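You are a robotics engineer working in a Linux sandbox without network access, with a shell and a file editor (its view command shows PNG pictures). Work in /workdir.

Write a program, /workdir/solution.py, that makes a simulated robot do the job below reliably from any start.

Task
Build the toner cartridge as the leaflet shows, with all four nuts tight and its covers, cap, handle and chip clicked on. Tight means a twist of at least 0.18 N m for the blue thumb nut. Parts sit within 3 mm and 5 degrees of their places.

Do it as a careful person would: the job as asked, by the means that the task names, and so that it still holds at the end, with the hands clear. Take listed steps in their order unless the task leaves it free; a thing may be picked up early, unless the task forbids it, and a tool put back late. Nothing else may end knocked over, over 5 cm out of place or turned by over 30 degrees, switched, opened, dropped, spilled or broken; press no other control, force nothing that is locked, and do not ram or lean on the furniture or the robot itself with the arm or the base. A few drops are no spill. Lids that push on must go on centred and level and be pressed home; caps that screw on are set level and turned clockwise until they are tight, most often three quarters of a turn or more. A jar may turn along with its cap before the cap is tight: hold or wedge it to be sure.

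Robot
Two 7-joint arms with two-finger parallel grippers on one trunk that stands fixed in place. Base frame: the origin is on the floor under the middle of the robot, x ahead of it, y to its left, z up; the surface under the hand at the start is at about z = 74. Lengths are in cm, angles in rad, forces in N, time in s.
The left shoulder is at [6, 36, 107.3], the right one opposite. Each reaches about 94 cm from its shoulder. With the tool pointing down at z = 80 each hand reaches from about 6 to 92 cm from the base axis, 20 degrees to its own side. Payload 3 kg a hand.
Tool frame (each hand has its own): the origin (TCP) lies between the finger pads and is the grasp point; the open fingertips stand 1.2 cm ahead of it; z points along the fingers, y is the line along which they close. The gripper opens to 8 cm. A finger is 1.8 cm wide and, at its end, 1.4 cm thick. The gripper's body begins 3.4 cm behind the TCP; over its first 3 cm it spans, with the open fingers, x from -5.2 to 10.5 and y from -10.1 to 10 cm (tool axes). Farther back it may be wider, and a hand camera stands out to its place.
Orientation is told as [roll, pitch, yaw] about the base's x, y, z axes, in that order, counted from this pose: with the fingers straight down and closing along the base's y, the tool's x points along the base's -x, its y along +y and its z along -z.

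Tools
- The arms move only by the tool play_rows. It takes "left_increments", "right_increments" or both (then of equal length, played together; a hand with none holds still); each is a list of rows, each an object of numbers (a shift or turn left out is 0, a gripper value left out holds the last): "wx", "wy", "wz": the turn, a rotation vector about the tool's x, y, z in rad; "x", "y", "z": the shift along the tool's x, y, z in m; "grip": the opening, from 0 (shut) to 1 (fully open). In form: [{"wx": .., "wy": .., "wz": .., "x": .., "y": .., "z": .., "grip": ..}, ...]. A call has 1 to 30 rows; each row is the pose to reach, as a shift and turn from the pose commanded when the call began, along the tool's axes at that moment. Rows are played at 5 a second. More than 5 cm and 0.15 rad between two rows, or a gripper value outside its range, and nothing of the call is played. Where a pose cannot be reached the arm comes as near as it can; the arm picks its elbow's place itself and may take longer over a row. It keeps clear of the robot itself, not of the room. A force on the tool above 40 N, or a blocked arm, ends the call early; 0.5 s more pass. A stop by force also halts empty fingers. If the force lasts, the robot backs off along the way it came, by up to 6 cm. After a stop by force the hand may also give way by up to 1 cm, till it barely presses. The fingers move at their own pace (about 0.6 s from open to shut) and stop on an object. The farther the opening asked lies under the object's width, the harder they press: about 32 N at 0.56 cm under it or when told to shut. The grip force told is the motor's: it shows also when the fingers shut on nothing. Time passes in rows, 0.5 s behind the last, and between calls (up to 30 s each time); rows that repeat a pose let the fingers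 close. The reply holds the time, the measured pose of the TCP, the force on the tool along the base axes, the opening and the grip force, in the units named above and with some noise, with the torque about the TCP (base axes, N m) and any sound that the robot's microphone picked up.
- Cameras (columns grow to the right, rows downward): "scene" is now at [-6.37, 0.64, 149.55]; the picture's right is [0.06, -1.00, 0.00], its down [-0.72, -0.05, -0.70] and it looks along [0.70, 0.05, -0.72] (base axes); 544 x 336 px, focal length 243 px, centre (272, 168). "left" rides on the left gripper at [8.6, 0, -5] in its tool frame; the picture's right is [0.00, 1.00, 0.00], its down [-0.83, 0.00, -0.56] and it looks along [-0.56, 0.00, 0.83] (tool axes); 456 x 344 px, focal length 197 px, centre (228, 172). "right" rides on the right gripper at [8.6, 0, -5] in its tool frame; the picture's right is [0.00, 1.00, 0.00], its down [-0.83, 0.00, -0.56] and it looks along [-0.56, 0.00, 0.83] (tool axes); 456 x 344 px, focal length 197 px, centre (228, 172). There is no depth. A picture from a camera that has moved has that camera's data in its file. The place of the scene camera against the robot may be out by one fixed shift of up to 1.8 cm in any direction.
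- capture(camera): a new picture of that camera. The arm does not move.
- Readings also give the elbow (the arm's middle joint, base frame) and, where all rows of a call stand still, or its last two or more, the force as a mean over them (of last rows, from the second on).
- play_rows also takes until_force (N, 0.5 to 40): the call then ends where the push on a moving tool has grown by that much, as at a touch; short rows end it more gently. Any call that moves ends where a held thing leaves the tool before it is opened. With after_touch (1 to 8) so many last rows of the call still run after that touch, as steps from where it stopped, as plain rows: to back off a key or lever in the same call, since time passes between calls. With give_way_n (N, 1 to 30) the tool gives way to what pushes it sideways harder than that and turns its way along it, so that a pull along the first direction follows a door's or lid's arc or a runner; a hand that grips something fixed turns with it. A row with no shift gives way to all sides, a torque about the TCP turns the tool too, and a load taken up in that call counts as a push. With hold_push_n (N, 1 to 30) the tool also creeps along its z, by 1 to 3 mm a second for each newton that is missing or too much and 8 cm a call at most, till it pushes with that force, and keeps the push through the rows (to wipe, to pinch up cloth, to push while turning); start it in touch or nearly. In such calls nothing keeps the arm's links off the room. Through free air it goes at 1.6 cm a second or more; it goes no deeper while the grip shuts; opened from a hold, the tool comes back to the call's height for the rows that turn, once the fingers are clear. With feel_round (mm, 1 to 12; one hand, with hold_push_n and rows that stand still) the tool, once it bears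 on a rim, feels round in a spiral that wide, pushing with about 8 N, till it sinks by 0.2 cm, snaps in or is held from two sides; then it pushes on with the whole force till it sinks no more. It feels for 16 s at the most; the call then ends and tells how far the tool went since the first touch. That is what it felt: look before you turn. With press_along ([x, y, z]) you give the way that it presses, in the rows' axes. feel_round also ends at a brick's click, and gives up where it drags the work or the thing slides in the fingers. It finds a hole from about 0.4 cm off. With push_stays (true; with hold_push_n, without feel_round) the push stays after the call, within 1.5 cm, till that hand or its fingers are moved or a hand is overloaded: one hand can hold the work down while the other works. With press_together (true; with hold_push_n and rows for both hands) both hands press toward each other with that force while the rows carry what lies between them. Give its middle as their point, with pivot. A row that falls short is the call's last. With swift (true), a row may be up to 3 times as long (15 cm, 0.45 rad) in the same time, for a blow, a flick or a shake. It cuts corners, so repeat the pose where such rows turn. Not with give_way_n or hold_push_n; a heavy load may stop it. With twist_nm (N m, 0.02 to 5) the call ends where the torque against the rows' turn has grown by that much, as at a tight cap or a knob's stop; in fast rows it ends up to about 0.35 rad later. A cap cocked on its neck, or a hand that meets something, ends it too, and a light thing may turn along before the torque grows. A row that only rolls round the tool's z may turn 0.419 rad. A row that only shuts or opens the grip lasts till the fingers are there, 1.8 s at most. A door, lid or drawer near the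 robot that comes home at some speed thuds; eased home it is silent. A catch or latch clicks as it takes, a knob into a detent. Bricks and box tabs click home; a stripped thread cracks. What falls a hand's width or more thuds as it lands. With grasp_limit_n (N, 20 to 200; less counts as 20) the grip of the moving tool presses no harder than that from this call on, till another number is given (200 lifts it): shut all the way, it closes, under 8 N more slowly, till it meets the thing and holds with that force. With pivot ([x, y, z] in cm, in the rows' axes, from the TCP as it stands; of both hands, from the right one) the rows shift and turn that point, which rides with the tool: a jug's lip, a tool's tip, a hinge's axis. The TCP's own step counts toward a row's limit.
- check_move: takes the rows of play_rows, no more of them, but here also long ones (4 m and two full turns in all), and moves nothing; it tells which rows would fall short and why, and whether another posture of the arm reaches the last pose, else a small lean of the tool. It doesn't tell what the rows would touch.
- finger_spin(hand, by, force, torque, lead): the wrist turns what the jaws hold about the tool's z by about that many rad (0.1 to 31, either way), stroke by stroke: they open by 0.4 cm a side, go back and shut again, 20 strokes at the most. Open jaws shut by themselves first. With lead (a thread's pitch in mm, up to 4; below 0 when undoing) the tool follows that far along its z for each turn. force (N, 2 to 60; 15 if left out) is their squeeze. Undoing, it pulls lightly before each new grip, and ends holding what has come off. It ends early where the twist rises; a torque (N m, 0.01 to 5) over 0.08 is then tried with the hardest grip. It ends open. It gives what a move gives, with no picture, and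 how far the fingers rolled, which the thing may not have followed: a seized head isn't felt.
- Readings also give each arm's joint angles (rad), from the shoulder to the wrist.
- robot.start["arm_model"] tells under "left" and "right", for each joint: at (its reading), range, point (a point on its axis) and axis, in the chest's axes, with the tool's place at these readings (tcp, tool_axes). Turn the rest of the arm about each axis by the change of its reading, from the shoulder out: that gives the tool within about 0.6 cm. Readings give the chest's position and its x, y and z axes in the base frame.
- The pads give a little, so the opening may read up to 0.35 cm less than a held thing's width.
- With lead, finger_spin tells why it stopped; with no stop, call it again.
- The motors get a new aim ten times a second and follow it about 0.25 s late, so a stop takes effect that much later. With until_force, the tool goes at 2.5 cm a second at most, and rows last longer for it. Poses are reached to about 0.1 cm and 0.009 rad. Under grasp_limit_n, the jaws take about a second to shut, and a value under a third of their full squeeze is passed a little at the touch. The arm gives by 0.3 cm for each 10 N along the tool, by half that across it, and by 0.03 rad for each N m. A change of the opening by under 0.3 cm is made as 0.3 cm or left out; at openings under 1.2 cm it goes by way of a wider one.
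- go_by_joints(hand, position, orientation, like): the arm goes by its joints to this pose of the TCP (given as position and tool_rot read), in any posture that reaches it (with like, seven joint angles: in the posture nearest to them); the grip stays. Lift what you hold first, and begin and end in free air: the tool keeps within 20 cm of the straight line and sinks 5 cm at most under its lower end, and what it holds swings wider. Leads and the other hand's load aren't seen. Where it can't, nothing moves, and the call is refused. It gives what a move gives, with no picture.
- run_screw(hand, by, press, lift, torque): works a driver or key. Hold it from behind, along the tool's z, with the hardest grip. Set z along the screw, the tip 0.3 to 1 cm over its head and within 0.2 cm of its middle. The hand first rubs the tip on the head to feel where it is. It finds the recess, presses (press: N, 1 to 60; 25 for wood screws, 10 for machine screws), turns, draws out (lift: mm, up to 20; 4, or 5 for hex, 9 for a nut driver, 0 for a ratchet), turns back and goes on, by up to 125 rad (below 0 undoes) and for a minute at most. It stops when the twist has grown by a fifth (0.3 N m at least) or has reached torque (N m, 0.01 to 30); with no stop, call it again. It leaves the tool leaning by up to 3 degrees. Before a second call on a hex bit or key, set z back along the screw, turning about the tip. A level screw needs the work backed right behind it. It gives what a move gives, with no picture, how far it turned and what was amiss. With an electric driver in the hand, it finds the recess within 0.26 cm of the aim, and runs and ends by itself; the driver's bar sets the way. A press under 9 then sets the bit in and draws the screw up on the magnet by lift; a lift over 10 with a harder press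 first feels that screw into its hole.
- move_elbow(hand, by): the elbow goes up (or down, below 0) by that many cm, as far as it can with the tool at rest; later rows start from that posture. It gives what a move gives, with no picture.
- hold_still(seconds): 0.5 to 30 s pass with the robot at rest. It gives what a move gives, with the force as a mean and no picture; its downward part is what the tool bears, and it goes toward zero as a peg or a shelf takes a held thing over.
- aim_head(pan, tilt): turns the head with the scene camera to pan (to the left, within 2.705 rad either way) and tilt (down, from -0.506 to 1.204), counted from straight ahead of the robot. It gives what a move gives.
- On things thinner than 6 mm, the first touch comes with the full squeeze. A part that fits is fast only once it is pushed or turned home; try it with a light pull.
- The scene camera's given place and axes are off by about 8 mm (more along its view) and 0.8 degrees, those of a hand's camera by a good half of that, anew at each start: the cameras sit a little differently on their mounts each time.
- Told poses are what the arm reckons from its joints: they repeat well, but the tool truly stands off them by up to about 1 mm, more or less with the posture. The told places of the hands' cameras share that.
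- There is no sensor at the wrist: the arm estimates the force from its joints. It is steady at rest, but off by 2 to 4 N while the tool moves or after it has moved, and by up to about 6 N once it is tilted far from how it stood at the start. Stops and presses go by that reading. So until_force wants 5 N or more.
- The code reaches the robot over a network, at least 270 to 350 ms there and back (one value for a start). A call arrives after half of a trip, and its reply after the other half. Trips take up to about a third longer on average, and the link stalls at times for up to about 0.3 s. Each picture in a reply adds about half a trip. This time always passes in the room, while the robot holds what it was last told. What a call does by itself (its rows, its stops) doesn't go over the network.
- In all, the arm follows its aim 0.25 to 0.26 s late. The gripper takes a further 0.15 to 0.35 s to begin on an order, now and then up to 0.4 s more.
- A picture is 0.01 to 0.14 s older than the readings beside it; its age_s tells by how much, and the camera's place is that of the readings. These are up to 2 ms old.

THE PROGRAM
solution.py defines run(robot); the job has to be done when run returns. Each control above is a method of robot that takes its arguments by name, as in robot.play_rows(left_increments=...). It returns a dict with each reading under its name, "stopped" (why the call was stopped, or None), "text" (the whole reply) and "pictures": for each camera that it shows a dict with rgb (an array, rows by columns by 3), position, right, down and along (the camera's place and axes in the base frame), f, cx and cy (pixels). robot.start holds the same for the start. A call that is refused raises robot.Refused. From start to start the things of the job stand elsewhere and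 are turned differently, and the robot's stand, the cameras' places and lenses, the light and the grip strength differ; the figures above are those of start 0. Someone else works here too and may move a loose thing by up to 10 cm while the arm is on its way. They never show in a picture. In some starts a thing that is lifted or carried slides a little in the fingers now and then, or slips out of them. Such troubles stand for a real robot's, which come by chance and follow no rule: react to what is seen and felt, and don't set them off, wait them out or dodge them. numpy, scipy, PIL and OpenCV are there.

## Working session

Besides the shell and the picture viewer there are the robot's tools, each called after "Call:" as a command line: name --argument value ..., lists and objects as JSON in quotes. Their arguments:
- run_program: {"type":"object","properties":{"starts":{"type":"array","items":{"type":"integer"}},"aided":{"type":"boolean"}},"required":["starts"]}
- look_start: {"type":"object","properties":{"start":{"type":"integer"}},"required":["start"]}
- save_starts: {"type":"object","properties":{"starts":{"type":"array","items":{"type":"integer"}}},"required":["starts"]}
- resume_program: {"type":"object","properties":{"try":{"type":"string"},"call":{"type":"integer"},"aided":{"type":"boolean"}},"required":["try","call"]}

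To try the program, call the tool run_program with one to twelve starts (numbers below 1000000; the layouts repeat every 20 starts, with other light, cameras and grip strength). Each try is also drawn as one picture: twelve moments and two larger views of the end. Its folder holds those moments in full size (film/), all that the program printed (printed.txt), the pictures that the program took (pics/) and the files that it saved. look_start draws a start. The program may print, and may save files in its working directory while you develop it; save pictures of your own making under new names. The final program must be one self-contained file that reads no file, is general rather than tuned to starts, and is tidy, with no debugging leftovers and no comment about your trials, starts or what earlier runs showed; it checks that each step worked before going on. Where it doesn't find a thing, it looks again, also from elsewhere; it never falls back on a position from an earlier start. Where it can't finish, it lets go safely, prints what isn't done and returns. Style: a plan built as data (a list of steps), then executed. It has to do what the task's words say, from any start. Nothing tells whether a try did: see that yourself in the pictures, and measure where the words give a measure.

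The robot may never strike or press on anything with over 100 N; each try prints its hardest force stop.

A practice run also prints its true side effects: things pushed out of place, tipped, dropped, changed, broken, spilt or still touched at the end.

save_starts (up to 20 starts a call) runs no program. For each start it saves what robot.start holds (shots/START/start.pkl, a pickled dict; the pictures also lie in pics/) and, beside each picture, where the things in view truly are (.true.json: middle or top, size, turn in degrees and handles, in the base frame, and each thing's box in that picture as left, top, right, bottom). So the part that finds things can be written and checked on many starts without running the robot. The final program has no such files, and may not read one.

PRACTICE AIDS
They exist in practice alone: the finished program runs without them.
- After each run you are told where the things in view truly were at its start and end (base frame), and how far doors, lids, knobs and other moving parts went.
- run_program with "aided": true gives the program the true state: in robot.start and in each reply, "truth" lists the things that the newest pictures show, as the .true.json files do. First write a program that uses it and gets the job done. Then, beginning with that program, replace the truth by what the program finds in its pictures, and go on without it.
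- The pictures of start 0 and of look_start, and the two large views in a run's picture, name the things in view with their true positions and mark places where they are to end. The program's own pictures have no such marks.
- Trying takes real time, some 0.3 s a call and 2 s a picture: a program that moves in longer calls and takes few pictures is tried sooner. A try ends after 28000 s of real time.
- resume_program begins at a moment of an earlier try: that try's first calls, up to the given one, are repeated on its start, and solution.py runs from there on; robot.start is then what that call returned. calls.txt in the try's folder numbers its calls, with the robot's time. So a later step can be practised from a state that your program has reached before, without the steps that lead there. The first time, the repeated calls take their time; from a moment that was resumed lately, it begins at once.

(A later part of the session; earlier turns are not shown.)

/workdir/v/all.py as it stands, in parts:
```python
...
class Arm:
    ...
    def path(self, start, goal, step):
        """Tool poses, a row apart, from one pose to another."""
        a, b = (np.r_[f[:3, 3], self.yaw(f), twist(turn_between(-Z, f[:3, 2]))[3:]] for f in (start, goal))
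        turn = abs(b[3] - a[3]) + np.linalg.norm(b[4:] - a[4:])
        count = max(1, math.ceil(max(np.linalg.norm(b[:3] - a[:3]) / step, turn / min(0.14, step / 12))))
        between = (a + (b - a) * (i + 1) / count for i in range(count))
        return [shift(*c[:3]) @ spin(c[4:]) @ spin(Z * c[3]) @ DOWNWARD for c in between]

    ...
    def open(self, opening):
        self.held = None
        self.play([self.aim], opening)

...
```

View /workdir/runs/034_start1001/film.png

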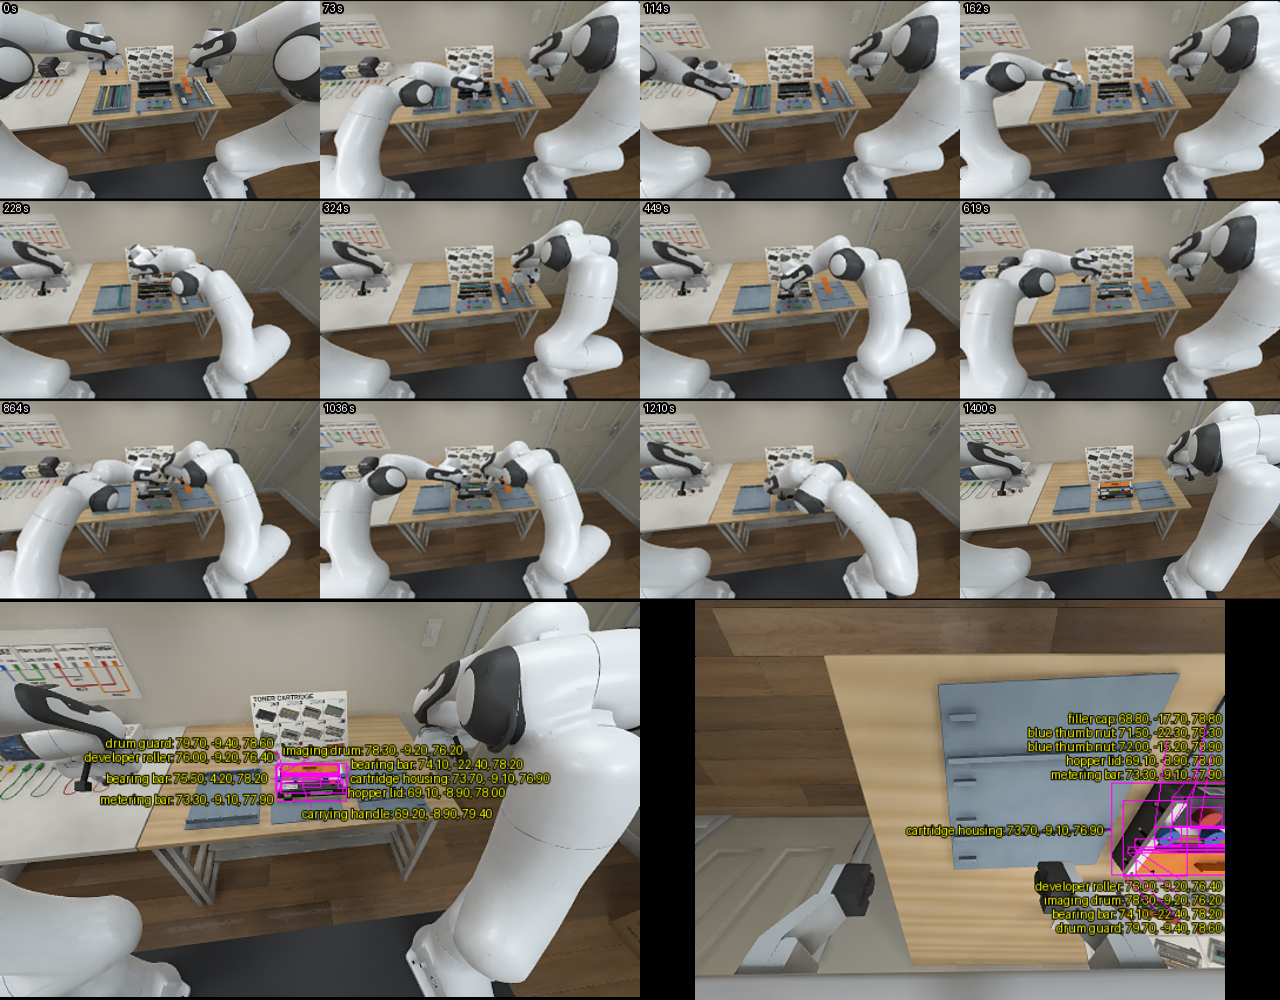

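```bash
cd /workdir && cat > v/last.py <<'E'
import sys,glob,os,cv2,numpy as np
ims=[]
for d in sorted(glob.glob(f'/workdir/runs/{sys.argv[1]}*')):
    f=sorted((x for x in glob.glob(d+'/pics/*.png')),key=lambda x:int(os.path.basename(x).split('_')[0]))
    row=[cv2.resize(cv2.imread(x)[::-1,::-1],None,fx=1.3,fy=1.3,interpolation=cv2.INTER_CUBIC) for x in f[-2:]]
    im=np.ascontiguousarray(np.hstack(row)[20:400]);cv2.putText(im,d[-4:],(5,25),0,.9,(0,255,255),2);ims.append(im)
a,b=int(sys.argv[2]),int(sys.argv[3])
cv2.imwrite('/workdir/v/e.png',np.vstack(ims[a:b]))
E
python3 v/last.py 034 0 4
```

```text
(no output)
```

View /workdir/v/e.png

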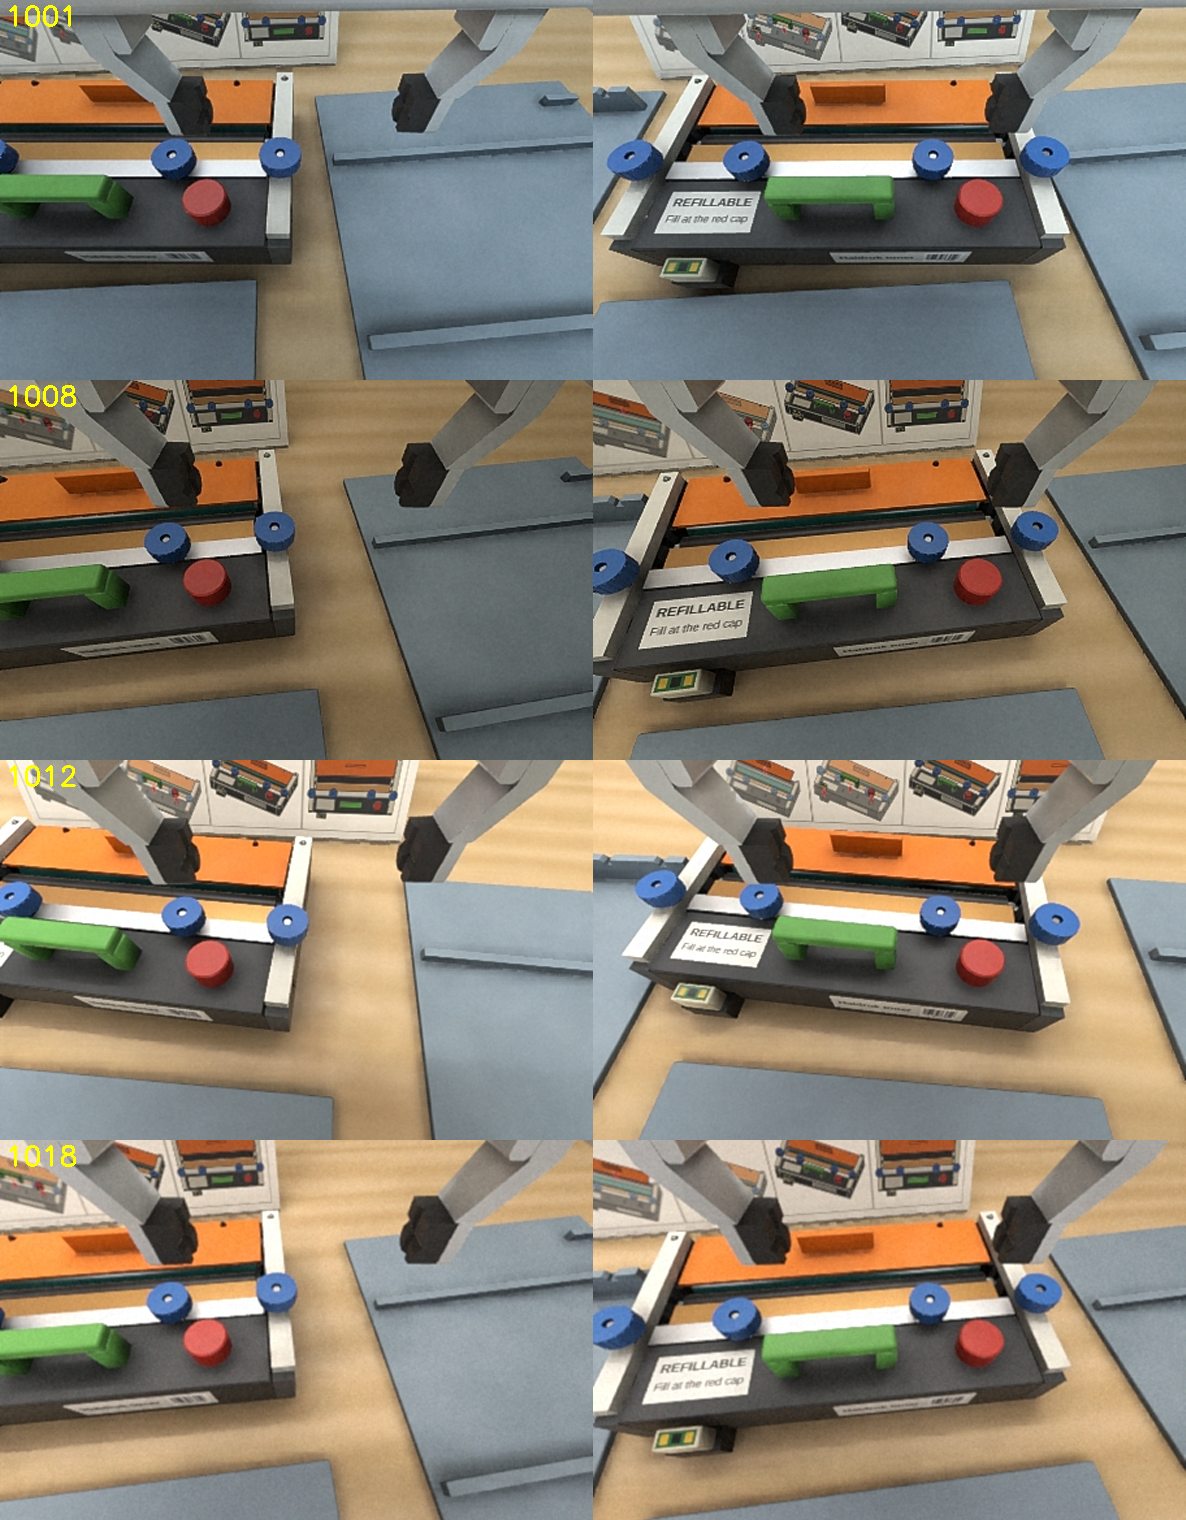

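```bash
cd /workdir && sed -n 1,25p solution.py; cat src/70_planning.py src/80_survey.py; grep -n "#" solution.py | grep -v "# ----" | head
```

```text
"""Builds the toner cartridge of the leaflet with two arms.

Every thing is known by its shape and colours and is found in the pictures of the hand cameras.
PLAN, at the end, lists the steps. Lengths are in cm, angles in rad; a pose is a 4 x 4 matrix.
"""
import contextlib
import functools
import itertools
import math
from dataclasses import dataclass
from typing import Callable, NamedTuple

import cv2
import numpy as np
from scipy import ndimage
from scipy.spatial import cKDTree
from scipy.spatial.transform import Rotation

# ---------------------------------------------------------------- poses

X, Y, Z = np.eye(3)
HALF = math.pi / 2
RANDOM = np.random.default_rng(0)




# ---------------------------------------------------------------- choosing arm, grip and place

@dataclass(eq=False)
class Seat:
    """Where a part belongs, in the housing's frame, and how it gets there.

    stops: the heights above the seat at which it is lined up on its way down. release: the height
    at which it is let go or pressed. rest: the height at which it then stays. presses: points on
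    the part where fingertips may press it home; only parts that click on have them. seek: how it
    finds its place when it comes down on a rim.
    """
    name: str
    frame: np.ndarray
    stops: tuple
    release: float
    rest: float = 0.0
    presses: tuple = ()
    seek: Callable = None


@dataclass(eq=False)
class Station:
    """The poses that a part may have at one end of a move, and what the hand has to mind there.

    facing: how much it matters that the hand's camera is on the robot's side.
    """
    frames: np.ndarray
    obstacles: Obstacles
    taking: bool = False
    floors: np.ndarray = TABLE
    steepest: float = 1.1
    costs: np.ndarray = 0.0
    facing: float = 0.0


@dataclass(eq=False)
class Move:
    """An arm, a grip, and the part's pose at each station; seated: the last in the housing's frame, if it is a seat."""
    arm: Arm
    grip: Grip
    frames: list
    cost: float
    seated: np.ndarray = None

    def tool(self, station=0):
        return self.frames[station] @ self.grip.frame


def crowding(gap):
    """What it costs to have so little room."""
    return np.where(gap > 0.04, 1.2 * np.clip(1 - gap / 0.5, 0, 1) ** 2 + 0.3 * np.clip(1 - gap / 1.5, 0, 1), np.inf)


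def best_move(arm, grips, stations):
    """The cheapest move of one arm. Room is the slowest to reckon, so it is guessed until a choice hangs on it."""
    strains, costs = [], []
    for station in stations:
        tools = station.frames[:, None] @ np.array([grip.frame for grip in grips])
        strain = (arm.strain(tools, station.steepest) + np.reshape(station.costs, (-1, 1))
                  + station.facing * (1 + tools[..., 0, 0]))
        guess = strain + 0.25 + crowding(hand_shape(3.0).lowest(tools) - np.reshape(station.floors, (-1, 1)))
        usable = np.isfinite(guess).any(0)
        grips = list(itertools.compress(grips, usable))
        strains, costs = ([table[:, usable] for table in tables] for tables in (strains + [strain], costs + [guess]))
        if not grips:
            return None
    totals = np.array([grip.cost for grip in grips]) + sum(cost.min(0) for cost in costs)
    checked, best = set(), None
    for _ in range(2000):
        g = totals.argmin()
        if totals[g] >= (best.cost if best else np.inf):
            break
        grip, rows = grips[g], [cost[:, g].argmin() for cost in costs]
        for end, (station, row) in enumerate(zip(stations, rows)):
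            if (end, row, g) not in checked:
                checked.add((end, row, g))
                hand = hand_shape(round(grip.to_take if station.taking else grip.to_leave, 1))
                gap = station.obstacles.gap(hand, station.frames[row] @ grip.frame)
                costs[end][row, g] = strains[end][row, g] + crowding(gap)
        total = grip.cost + sum(cost[row, g] for cost, row in zip(costs, rows))
        if total < (best.cost if best else np.inf):
            best = Move(arm, grip, [station.frames[row] for station, row in zip(stations, rows)], total)
        totals[g] = grip.cost + sum(cost[:, g].min() for cost in costs)
    return best


def choose(arms, grips, *stations):
    """The cheapest move of any of the arms; None if nothing will do."""
    if not all(len(station.frames) for station in stations):
        return None
    return min(filter(None, (best_move(arm, grips, stations) for arm in arms)), key=lambda m: m.cost, default=None)


def taking(world, part, frame):
    kind = KINDS[part.name]
    obstacles = Obstacles(world.others(part) + [(part.shape, frame)])
    return Station(kind.same_as(frame), obstacles, True, part.shape.lowest(frame) if kind.small else TABLE)


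def leaving(world, part, frames, costs=0.0, steepest=1.1, facing=0.0):
    floors = part.shape.lowest(frames) - 0.1 if KINDS[part.name].small else TABLE
    return Station(frames, Obstacles(world.others(part)), False, floors, steepest, costs, facing)


def seating(world, part, seat):
    kind = KINDS[part.name]
    frames = kind.same_as(world.housing.frame @ shift(z=seat.release) @ seat.frame)
    return leaving(world, part, frames, steepest=0.35 if kind.small else 0.65, facing=0.3)


def spots_on(plate, border):
    """Places all over a plate, in its frame."""
    return grid(*[spaced(border - size, size - border, 2.5) for size in plate.shape.corners.max(0)[:2]], [PLATE])


def small_berths(world, part, upright=True):
    """Poses in which a small part can be set down in order to be taken anew, and what each costs.

    It may be let go a little tilted, and falls upright; or it is laid with its top toward the
    robot, where there is room for the hand to lean that sets it up.
    """
    spots = np.concatenate([apply(plate.frame, spots_on(plate, 2)) for plate in world.plates])
    points = Obstacles(world.others(part)).points
    room = cKDTree(points[points[:, 2] > TABLE + PLATE + 0.45, :2]).query(spots[:, :2])[0] - part.shape.radius
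    merit = np.minimum(room, 6) - 0.1 * np.linalg.norm(spots - part.centre, axis=1)
    chosen = []
    for spot in spots[room > 1.5][np.argsort(-merit[room > 1.5])]:
        if len(chosen) < 8 and all(math.dist(spot, other) > 5 for other in chosen):
            chosen.append(spot)
    if upright:
        sways = [(X, 0.13), (X, 0.26), (X, KINDS[part.name].sway), (Y, 0.26)]
        tilts = [UPRIGHT] + [side * angle * axis for axis, angle in sways for side in (-1, 1)]
        turns = [(yaw, tilt, tilt) for yaw in np.arange(12) * math.pi / 6 for tilt in tilts]
    else:
        turns = [(yaw - side * HALF, X * (side * HALF + tilt), tilt)
                 for yaw in (-0.3, 0, 0.3) for side in (-1, 1) for tilt in np.arange(-4, 5) * math.pi / 24]
        turns += [(side * HALF, UPSIDE_DOWN, math.pi) for side in (-1, 1)]
    lying = np.array([flat(0, 0, 0.1, yaw) @ KINDS[part.name].lying(rest) for yaw, rest, _ in turns])
    frames = pose(np.reshape(chosen, (-1, 1, 3))) @ lying
    costs = [1.5 * np.linalg.norm(tilt) for *_, tilt in turns] + 0.15 * RANDOM.random(frames.shape[:2])
    return frames.reshape(-1, 4, 4), costs.ravel()


def relief(world, part):
    """A function that tells how high over the table things stand at given points; loose things count as towers."""
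    def cells(points):
        return tuple(np.clip((points[..., i] - start) * 4, 0, 599).astype(int) for i, start in enumerate((30, -75)))

    heights = np.zeros((600, 600))
    heights[:cells(np.array([TABLE_EDGE, 0]))[0]] = 50
    for body in world.bodies:
        if body is not part:
            points = apply(body.frame, np.r_[body.shape.skin[:, :3], body.shape.lines[:, :3]])
            np.maximum.at(heights, cells(points), 50 if body in world.loose else points[:, 2] - TABLE)
    heights = ndimage.grey_closing(heights, 5)
    return lambda points: heights[cells(points)]


def long_berths(world, part):
    """Poses in which a long part lies steady and clear of all else, and what each costs."""
    lying, height_at = KINDS[part.name].lying(UPRIGHT), relief(world, part)
    length, width = apply(lying, part.shape.corners).max(0)[:2]
    sole = grid(spaced(-0.9 * length, 0.9 * length, 0.3), [-0.6 * width, 0.6 * width], [0])
    around = grid(spaced(-length - 1, length + 1, 0.4), spaced(-width - 1, width + 1, 0.4), [0])
    quarters = (sole[:, None, :2] * grid([-1, 1], [-1, 1]) > [0.3 * length, 0]).all(2)
    spots, frames = pose(grid(np.arange(48, 80, 1.3), np.arange(-45, 50, 1.7), [0])), []
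    for yaw in np.arange(12) * math.pi / 6:
        places = spots @ spin(Z * yaw)
        levels = height_at(apply_each(places, around)).max(1)
        steady = ((height_at(apply_each(places, sole)) > levels[:, None] - 0.08) @ quarters).all(1)
        places[:, 2, 3] = TABLE + levels + 0.1
        frames.append(places[steady & (levels < END_WALL)] @ lying)
    frames = RANDOM.permutation(np.concatenate(frames))[:2500]
    return frames, 0.01 * apart(frames, part.frame)[0] + 0.2 * np.abs(part.shape.lowest(frames) - TABLE - PLATE)


def berths(world, part):
    return small_berths(world, part) if KINDS[part.name].small else long_berths(world, part)


def onward(world, kind, frames, home):
    """For each pose of a part, the least that it would cost to bring it from there to its seat."""
    grips, costs = np.array([grip.frame for grip in kind.grips]), np.array([grip.cost for grip in kind.grips])
    return np.min([(arm.strain(frames[:, None] @ grips) + arm.strain(home.frames[:, None] @ grips, home.steepest).min(0)
                    + costs).min(1, initial=np.inf) for arm in world.arms], axis=0)


def route(world, part, seat):
    """The next move of a part: to its seat if one hold will do, else to a berth from which it can go on."""
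    kind, home, here = KINDS[part.name], seating(world, part, seat), taking(world, part, part.frame)
    direct = choose(world.arms, kind.grips, here, home)
    if direct:
        direct.seated = inverse(world.housing.frame) @ direct.frames[1]
        return direct
    frames, costs = berths(world, part)
    if not kind.small:
        costs = costs + onward(world, kind, frames, home)
    for _ in range(8):
        move = choose(world.arms, kind.grips, here, leaving(world, part, frames, costs))
        if not move:
            break
        left = flat(*move.frames[1][:3, 3], heading(move.frames[1])) if kind.small else move.frames[1]
        if choose(world.arms, kind.grips, taking(world, part, shift(z=-0.1) @ left), home):
            return move
        other = ~alike(frames, move.frames[1], 1.5, 4 if kind.small else 1)
        frames, costs = frames[other], costs[other]
    return move_away(world, part, *small_berths(world, part, upright=False)) if kind.small else None


def move_away(world, part, frames, costs):
    """The cheapest move of a part to one of these berths that is not where it lies already."""
    there = leaving(world, part, frames, costs + 9 * alike(frames, part.frame, 4, 0.6))
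    return choose(world.arms, KINDS[part.name].grips, taking(world, part, part.frame), there)


# ---------------------------------------------------------------- the first look round

LOADS = {"rack": ("drum", "supply", "developer", "charge", "auger"),
         "tray": ("guard", "metering", "lid", "bar", "bar"),
         "mat": ("cap", "handle", "nut", "nut", "nut", "nut", "chip")}


def unplaced(name, near=(68, 0, TABLE)):
    return Body(KINDS[name].shape, pose(near), name=name)


def calibrate(world, arm, pictures, bodies, reaches, marks=None):
    """Finds how a hand's camera really sits, from its views of the bodies and of marks on its own fingers."""
    for body in bodies:
        body.play = 0.2 * world.leeway(body) * np.r_[1, 1, 1, np.abs(body.frame[2, :3]) + 1e-3]
        if body.name in STANDING:
            body.frame, body.play = levelled(body.frame), (1, 1, 0.2 if marks else 1e-4, 1e-4, 1e-4, 0.1)
    play = np.repeat((0.6, 0.01), 3) if bodies else (0.5, 0.5, 0.5, 1e-4, 1e-4, 0.01)
    arm.mount = arm.mount @ fit(pictures, bodies, world.others(*bodies), reaches, play, marks)


def find_pads(arm, pictures, pads):
    """Shifts a hand's camera to where the pads' edges have dark on their inner side and light on the other."""
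    picture, tool = pictures[0], pictures[0].hands[0][1]
    light = np.max([tints(each.rgb)[..., 2] for each in pictures], axis=0)
    points, _, normals = picture.traced(apply(tool, pads.lines[:, :3]), pads.lines[:, 3:] @ tool[:3, :3].T)
    offsets = grid(*[np.arange(-0.8, 0.81, 0.04)] * 2, np.arange(-0.4, 0.41, 0.1))
    pixels = picture.project(points - (offsets @ picture.camera[:3, :3].T)[:, None])
    contrast = picture.sample(pixels - 1.5 * normals, light) - picture.sample(pixels + 1.5 * normals, light)
    correction = pose(offsets[np.minimum(contrast, 0.8).sum(1).argmax()])
    arm.mount = arm.mount @ correction
    for picture in pictures:
        picture.camera = picture.camera @ correction


def find_leaflet(world, pictures):
    """The leaflet leans back behind the housing; its foot is where the table turns white."""
    x, y = world.housing.frame[:2, 3]
    xs = x + np.arange(8, 26, 0.2)
    points = grid(xs, y + np.arange(-10, 10, 0.5), [TABLE])
    shown = np.array([p.shows(points, world.others()) for p in pictures])
    white = np.array([p.sample(p.project(points), p.evidence(0.7)[..., PAINTS.index("white")]) for p in pictures])
    counts, whites = (values.sum(0).reshape(len(xs), -1).sum(1) for values in (shown, shown * white))
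    foot = xs[np.cumsum(0.2 * counts - whites).argmax()]
    return Body(leaflet_shape(), shift(foot, y, TABLE) @ spin(Y * math.pi / 6), name="leaflet")


def find_part(world, pictures, name, plate):
    """Finds a part on or beside its plate. A roller is likeliest to lie right across the rack."""
    body, kind, found = unplaced(name), KINDS[name], []
    if kind.round_axis == 0:
        frames = plate.frame @ pose(grid([0], np.arange(-12, 12, 0.1), [NOTCH]))
        frames = frames[world.vacancy(body)(frames)]
        best = frames[rating(pictures, body.shape, frames).argmax()]
        found = [judged(pictures, body.shape, best, kind.play(0.1, 0.01), world.others())]
    if not world.adopt(body, best_of(found), 0.9):
        offsets = apply(inverse(plate.frame), np.c_[WORK_AREA, np.full(len(WORK_AREA), TABLE)])[:, :2]
        spots = WORK_AREA[(np.abs(offsets) < plate.shape.corners.max(0)[:2] + 5).all(1)]
        if not world.adopt(body, world.spot(pictures, body, spots, [kind.level])):
            return
    world.loose.append(body)


def survey(world):
    """Finds the housing, the plates and the parts on them."""
    left, right = world.arms
    wide = [world.view(right, (68, -16, TABLE), 37, 0, 0.4), world.view(left, (68, 27, TABLE), 37, 0, 0.4)]
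    world.standing, world.loose = {}, []
    for name in STANDING:
        body = unplaced(name)
        found = [world.spot([picture], body, WORK_AREA, [KINDS[name].level]) for picture in 3 * wide]
        if not world.adopt(body, best_of(found), 0.8):
            world.search(body)
        world.standing[name] = body
    housing, rack, mat, tray = world.standing.values()
    middle, pads = (housing.centre + mat.centre) / 2, pads_shape(8.0)
    views = {left: [wide[1], world.view(left, rack.centre, 28, 0.7, 0.4)],
             right: [wide[0], world.view(right, middle, 28, 1.1, 0.4), world.view(right, tray.centre, 28, -0.7, 0.4)]}
    views[left].append(world.view(left, middle, 28, -1.1, 0.4))
    for arm, pictures in views.items():
        calibrate(world, arm, pictures, world.plates, (14, 10, 7, 5, 3))
        find_pads(arm, pictures, pads)
        calibrate(world, arm, pictures, [], (3, 2, 2), pads)
        world.refind(pictures, housing)
        calibrate(world, arm, pictures, world.bodies, (5, 3, 2, 1.5), pads)
    showing = {"rack": views[left][:2], "tray": views[right][::2], "mat": views[right][:2] + views[left][::2]}
    known, world.standing["leaflet"] = world.bodies, find_leaflet(world, showing["mat"])
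    for plate, names in LOADS.items():
        for name in names:
            find_part(world, showing[plate], name, world.standing[plate])
    if sum(apply(inverse(tray.frame), part.centre)[1] for part in world.loose if part.name == "bar") > 0:
        tray.frame = tray.frame @ ABOUT_FACE
    for arm, pictures in views.items():
        calibrate(world, arm, pictures, known + world.loose, (2, 1.5), pads)
117:# Each paint: two tints (log red / green, log blue / green) between which it lies, how far it
118:# strays from them, and the range of its log brightness.
```

```bash
cd /workdir && python3 - <<'E'
L=[l.split() for l in open('runs/034_start1008/calls.txt')]
t=0;s=''
for l in L:
    d=float(l[1])-t;t=float(l[1])
    s+=('c ' if l[3]=='capture' else f'{l[0]}:' *(int(l[0])%20==0)+('S' if 'spin' in l[3] else '')+f'{d:.1f} ')
print(s)
E
```

```text
1.7 c 2.5 c 15.2 c 3.5 c 4.9 c 4.9 c 22.8 2.2 c 1.7 c 2.6 2.0 20:1.5 2.3 2.0 1.7 4.3 c 2.0 c 2.9 1.3 1.3 1.9 1.6 4.6 c 2.6 c 1.8 1.4 c 40:2.5 1.8 1.8 c 1.9 c 5.4 c 2.1 c 2.8 1.4 2.1 1.5 4.5 c 2.5 1.3 c 1.9 c 1.7 2.0 1.8 2.0 c 1.7 c 6.4 c 2.6 c 2.6 1.3 2.1 1.5 4.7 c 2.6 1.4 c 1.9 1.3 1.3 c 1.7 1.3 1.8 1.7 2.0 c 1.7 c 6.6 c 2.1 c 2.8 1.3 1.9 100:1.5 4.5 c 2.5 1.3 c 1.9 c 1.8 1.4 1.5 1.7 1.7 c 1.5 c 6.4 c 1.9 c 120:2.6 1.4 2.0 1.5 4.3 c 2.9 1.3 c 1.9 c 2.0 1.7 2.1 c 1.7 c 9.5 5.4 1.9 c 2.1 c 3.2 1.3 1.3 2.2 1.4 4.5 c 2.1 1.7 1.7 1.7 4.9 2.5 3.8 c 2.0 c 160:2.5 1.4 2.0 1.5 3.6 c 2.4 1.3 c 1.9 1.4 1.9 c 1.7 1.3 c 2.4 c 1.9 1.7 180:1.8 c 1.9 c 4.1 2.2 c 2.1 c 2.9 2.1 1.6 3.5 c 2.4 1.4 c 2.4 3.1 3.1 c 4.4 c 4.4 1.6 2.4 c 3.1 c 4.3 c 4.4 2.0 1.3 c 2.0 1.3 2.1 c 1.7 220:1.3 c 2.3 c 1.9 1.7 2.1 c 1.7 c 5.8 c 1.8 c 2.8 1.3 2.1 1.8 4.4 c 240:2.7 c 2.2 1.5 c 1.7 1.3 1.4 1.3 1.3 1.3 1.6 1.3 1.5 1.7 1.9 c 1.7 c 8.0 260:1.9 c 2.0 c 3.2 1.9 1.5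 5.0 c 2.5 1.3 c 2.1 2.2 c 1.9 1.8 2.3 c 1.7 c 3.8 c 1.9 c 4.1 2.1 1.5 4.2 c 2.8 1.4 c 2.4 1.5 1.7 1.5 c 2.0 c 300:5.0 c 2.1 c 3.3 1.4 2.1 1.5 2.5 c 2.8 1.3 c 2.4 1.5 1.7 2.1 c 2.1 c 320:6.5 3.7 c 2.1 c 3.0 1.3 1.9 1.5 2.5 c 2.9 c 2.2 1.3 1.4 1.6 1.7 1.5 c 340:2.0 c 4.6 c 2.1 c 3.1 1.3 1.3 1.9 1.5 3.6 c 2.8 1.3 c 2.2 1.3 1.5 1.5 360:1.7 1.6 c 1.9 c 5.3 c 2.9 2.4 2.1 4.9 2.5 c 2.4 1.3 1.8 1.1 1.4 1.7 8.1 380:8.3 8.1 8.2 7.9 7.8 7.9 3.7 1.4 1.3 1.4 S13.1 1.3 1.9 c 5.9 3.4 c 2.4 1.9 1.1 400:1.6 8.1 8.5 8.1 8.1 8.0 8.2 9.2 3.2 1.5 1.3 S12.9 1.3 2.0 c 2.7 3.7 4.2 c 3.1 420:2.3 2.1 3.1 c 2.5 2.0 1.7 1.2 1.3 1.4 8.2 8.1 8.2 9.1 7.9 8.1 7.9 3.2 1.8 1.3 440:S13.4 1.5 2.2 c 6.1 3.3 c 2.5 1.9 1.5 7.9 7.9 8.1 7.9 8.2 8.0 7.9 3.4 1.8 1.3 460:S12.9 1.5 2.1 c 7.1 1.7 3.0 c 2.0 c 3.7 1.3 1.3 2.2 2.0 4.0 c 1.7 1.7 1.8 480:1.8 3.1 4.4 c 1.9 c 2.9 1.9 2.0 4.4 c 2.8 1.3 c 2.2 1.3 1.8 2.1 c 1.7 500:1.4 1.3 1.4 1.3 1.4 1.2 2.4 1.7 2.1 c 1.7 c 5.2 c 2.0 c 4.4 1.3 1.3 1.9 520:1.6 4.0 c 1.8 2.0 1.9 1.7 2.1 c 1.9 c 3.4 1.4 2.0 1.5 3.6 c 3.1 c 2.2 540:1.3 1.5 2.1 1.3 1.3 1.3 1.3 1.9 1.8 2.2 c 2.2 c 6.5 c 2.8 c 4.6 1.4 1.2 560:2.1 2.1 4.0 c 1.9 2.0 1.7 1.7 2.2 c 1.9 c 3.6 1.9 2.0 3.8 c 3.3 c 2.7 c 3.0 1.3 1.3 1.3 1.3 1.4 1.3 1.3 1.3 1.5 1.8 1.9 c 1.9 c 5.9 c 2.7 c 600:3.2 1.9 1.5 2.1 c 3.0 1.2 c 2.3 1.7 1.3 1.3 1.4 1.3 1.3 1.5 1.7 1.9 c 1.9 c 5.4 
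```

```bash
cd /workdir && cmp solution.py old/clean_v1.py && wc -l solution.py && ls
```

```text
2301 solution.py
ba.py
build.py
cal203.pkl
dbg.py
dev.py
dims1.py
dims2.py
dims3.py
dims4.py
dims5.py
dims6.py
dry.py
ed.py
ev.py
g.py
lg.sh
lib0.py
m.py
off.py
old
only.sh
pal.py
pics
resume.py
runs
shots
solution.py
src
start0
t1.py
t2.py
t3.py
t4.py
t5.py
t6.py
v
views1.py
x1.py
x2.py
x3.py
x4.py
x5.py
x6.py
xlib.py
```

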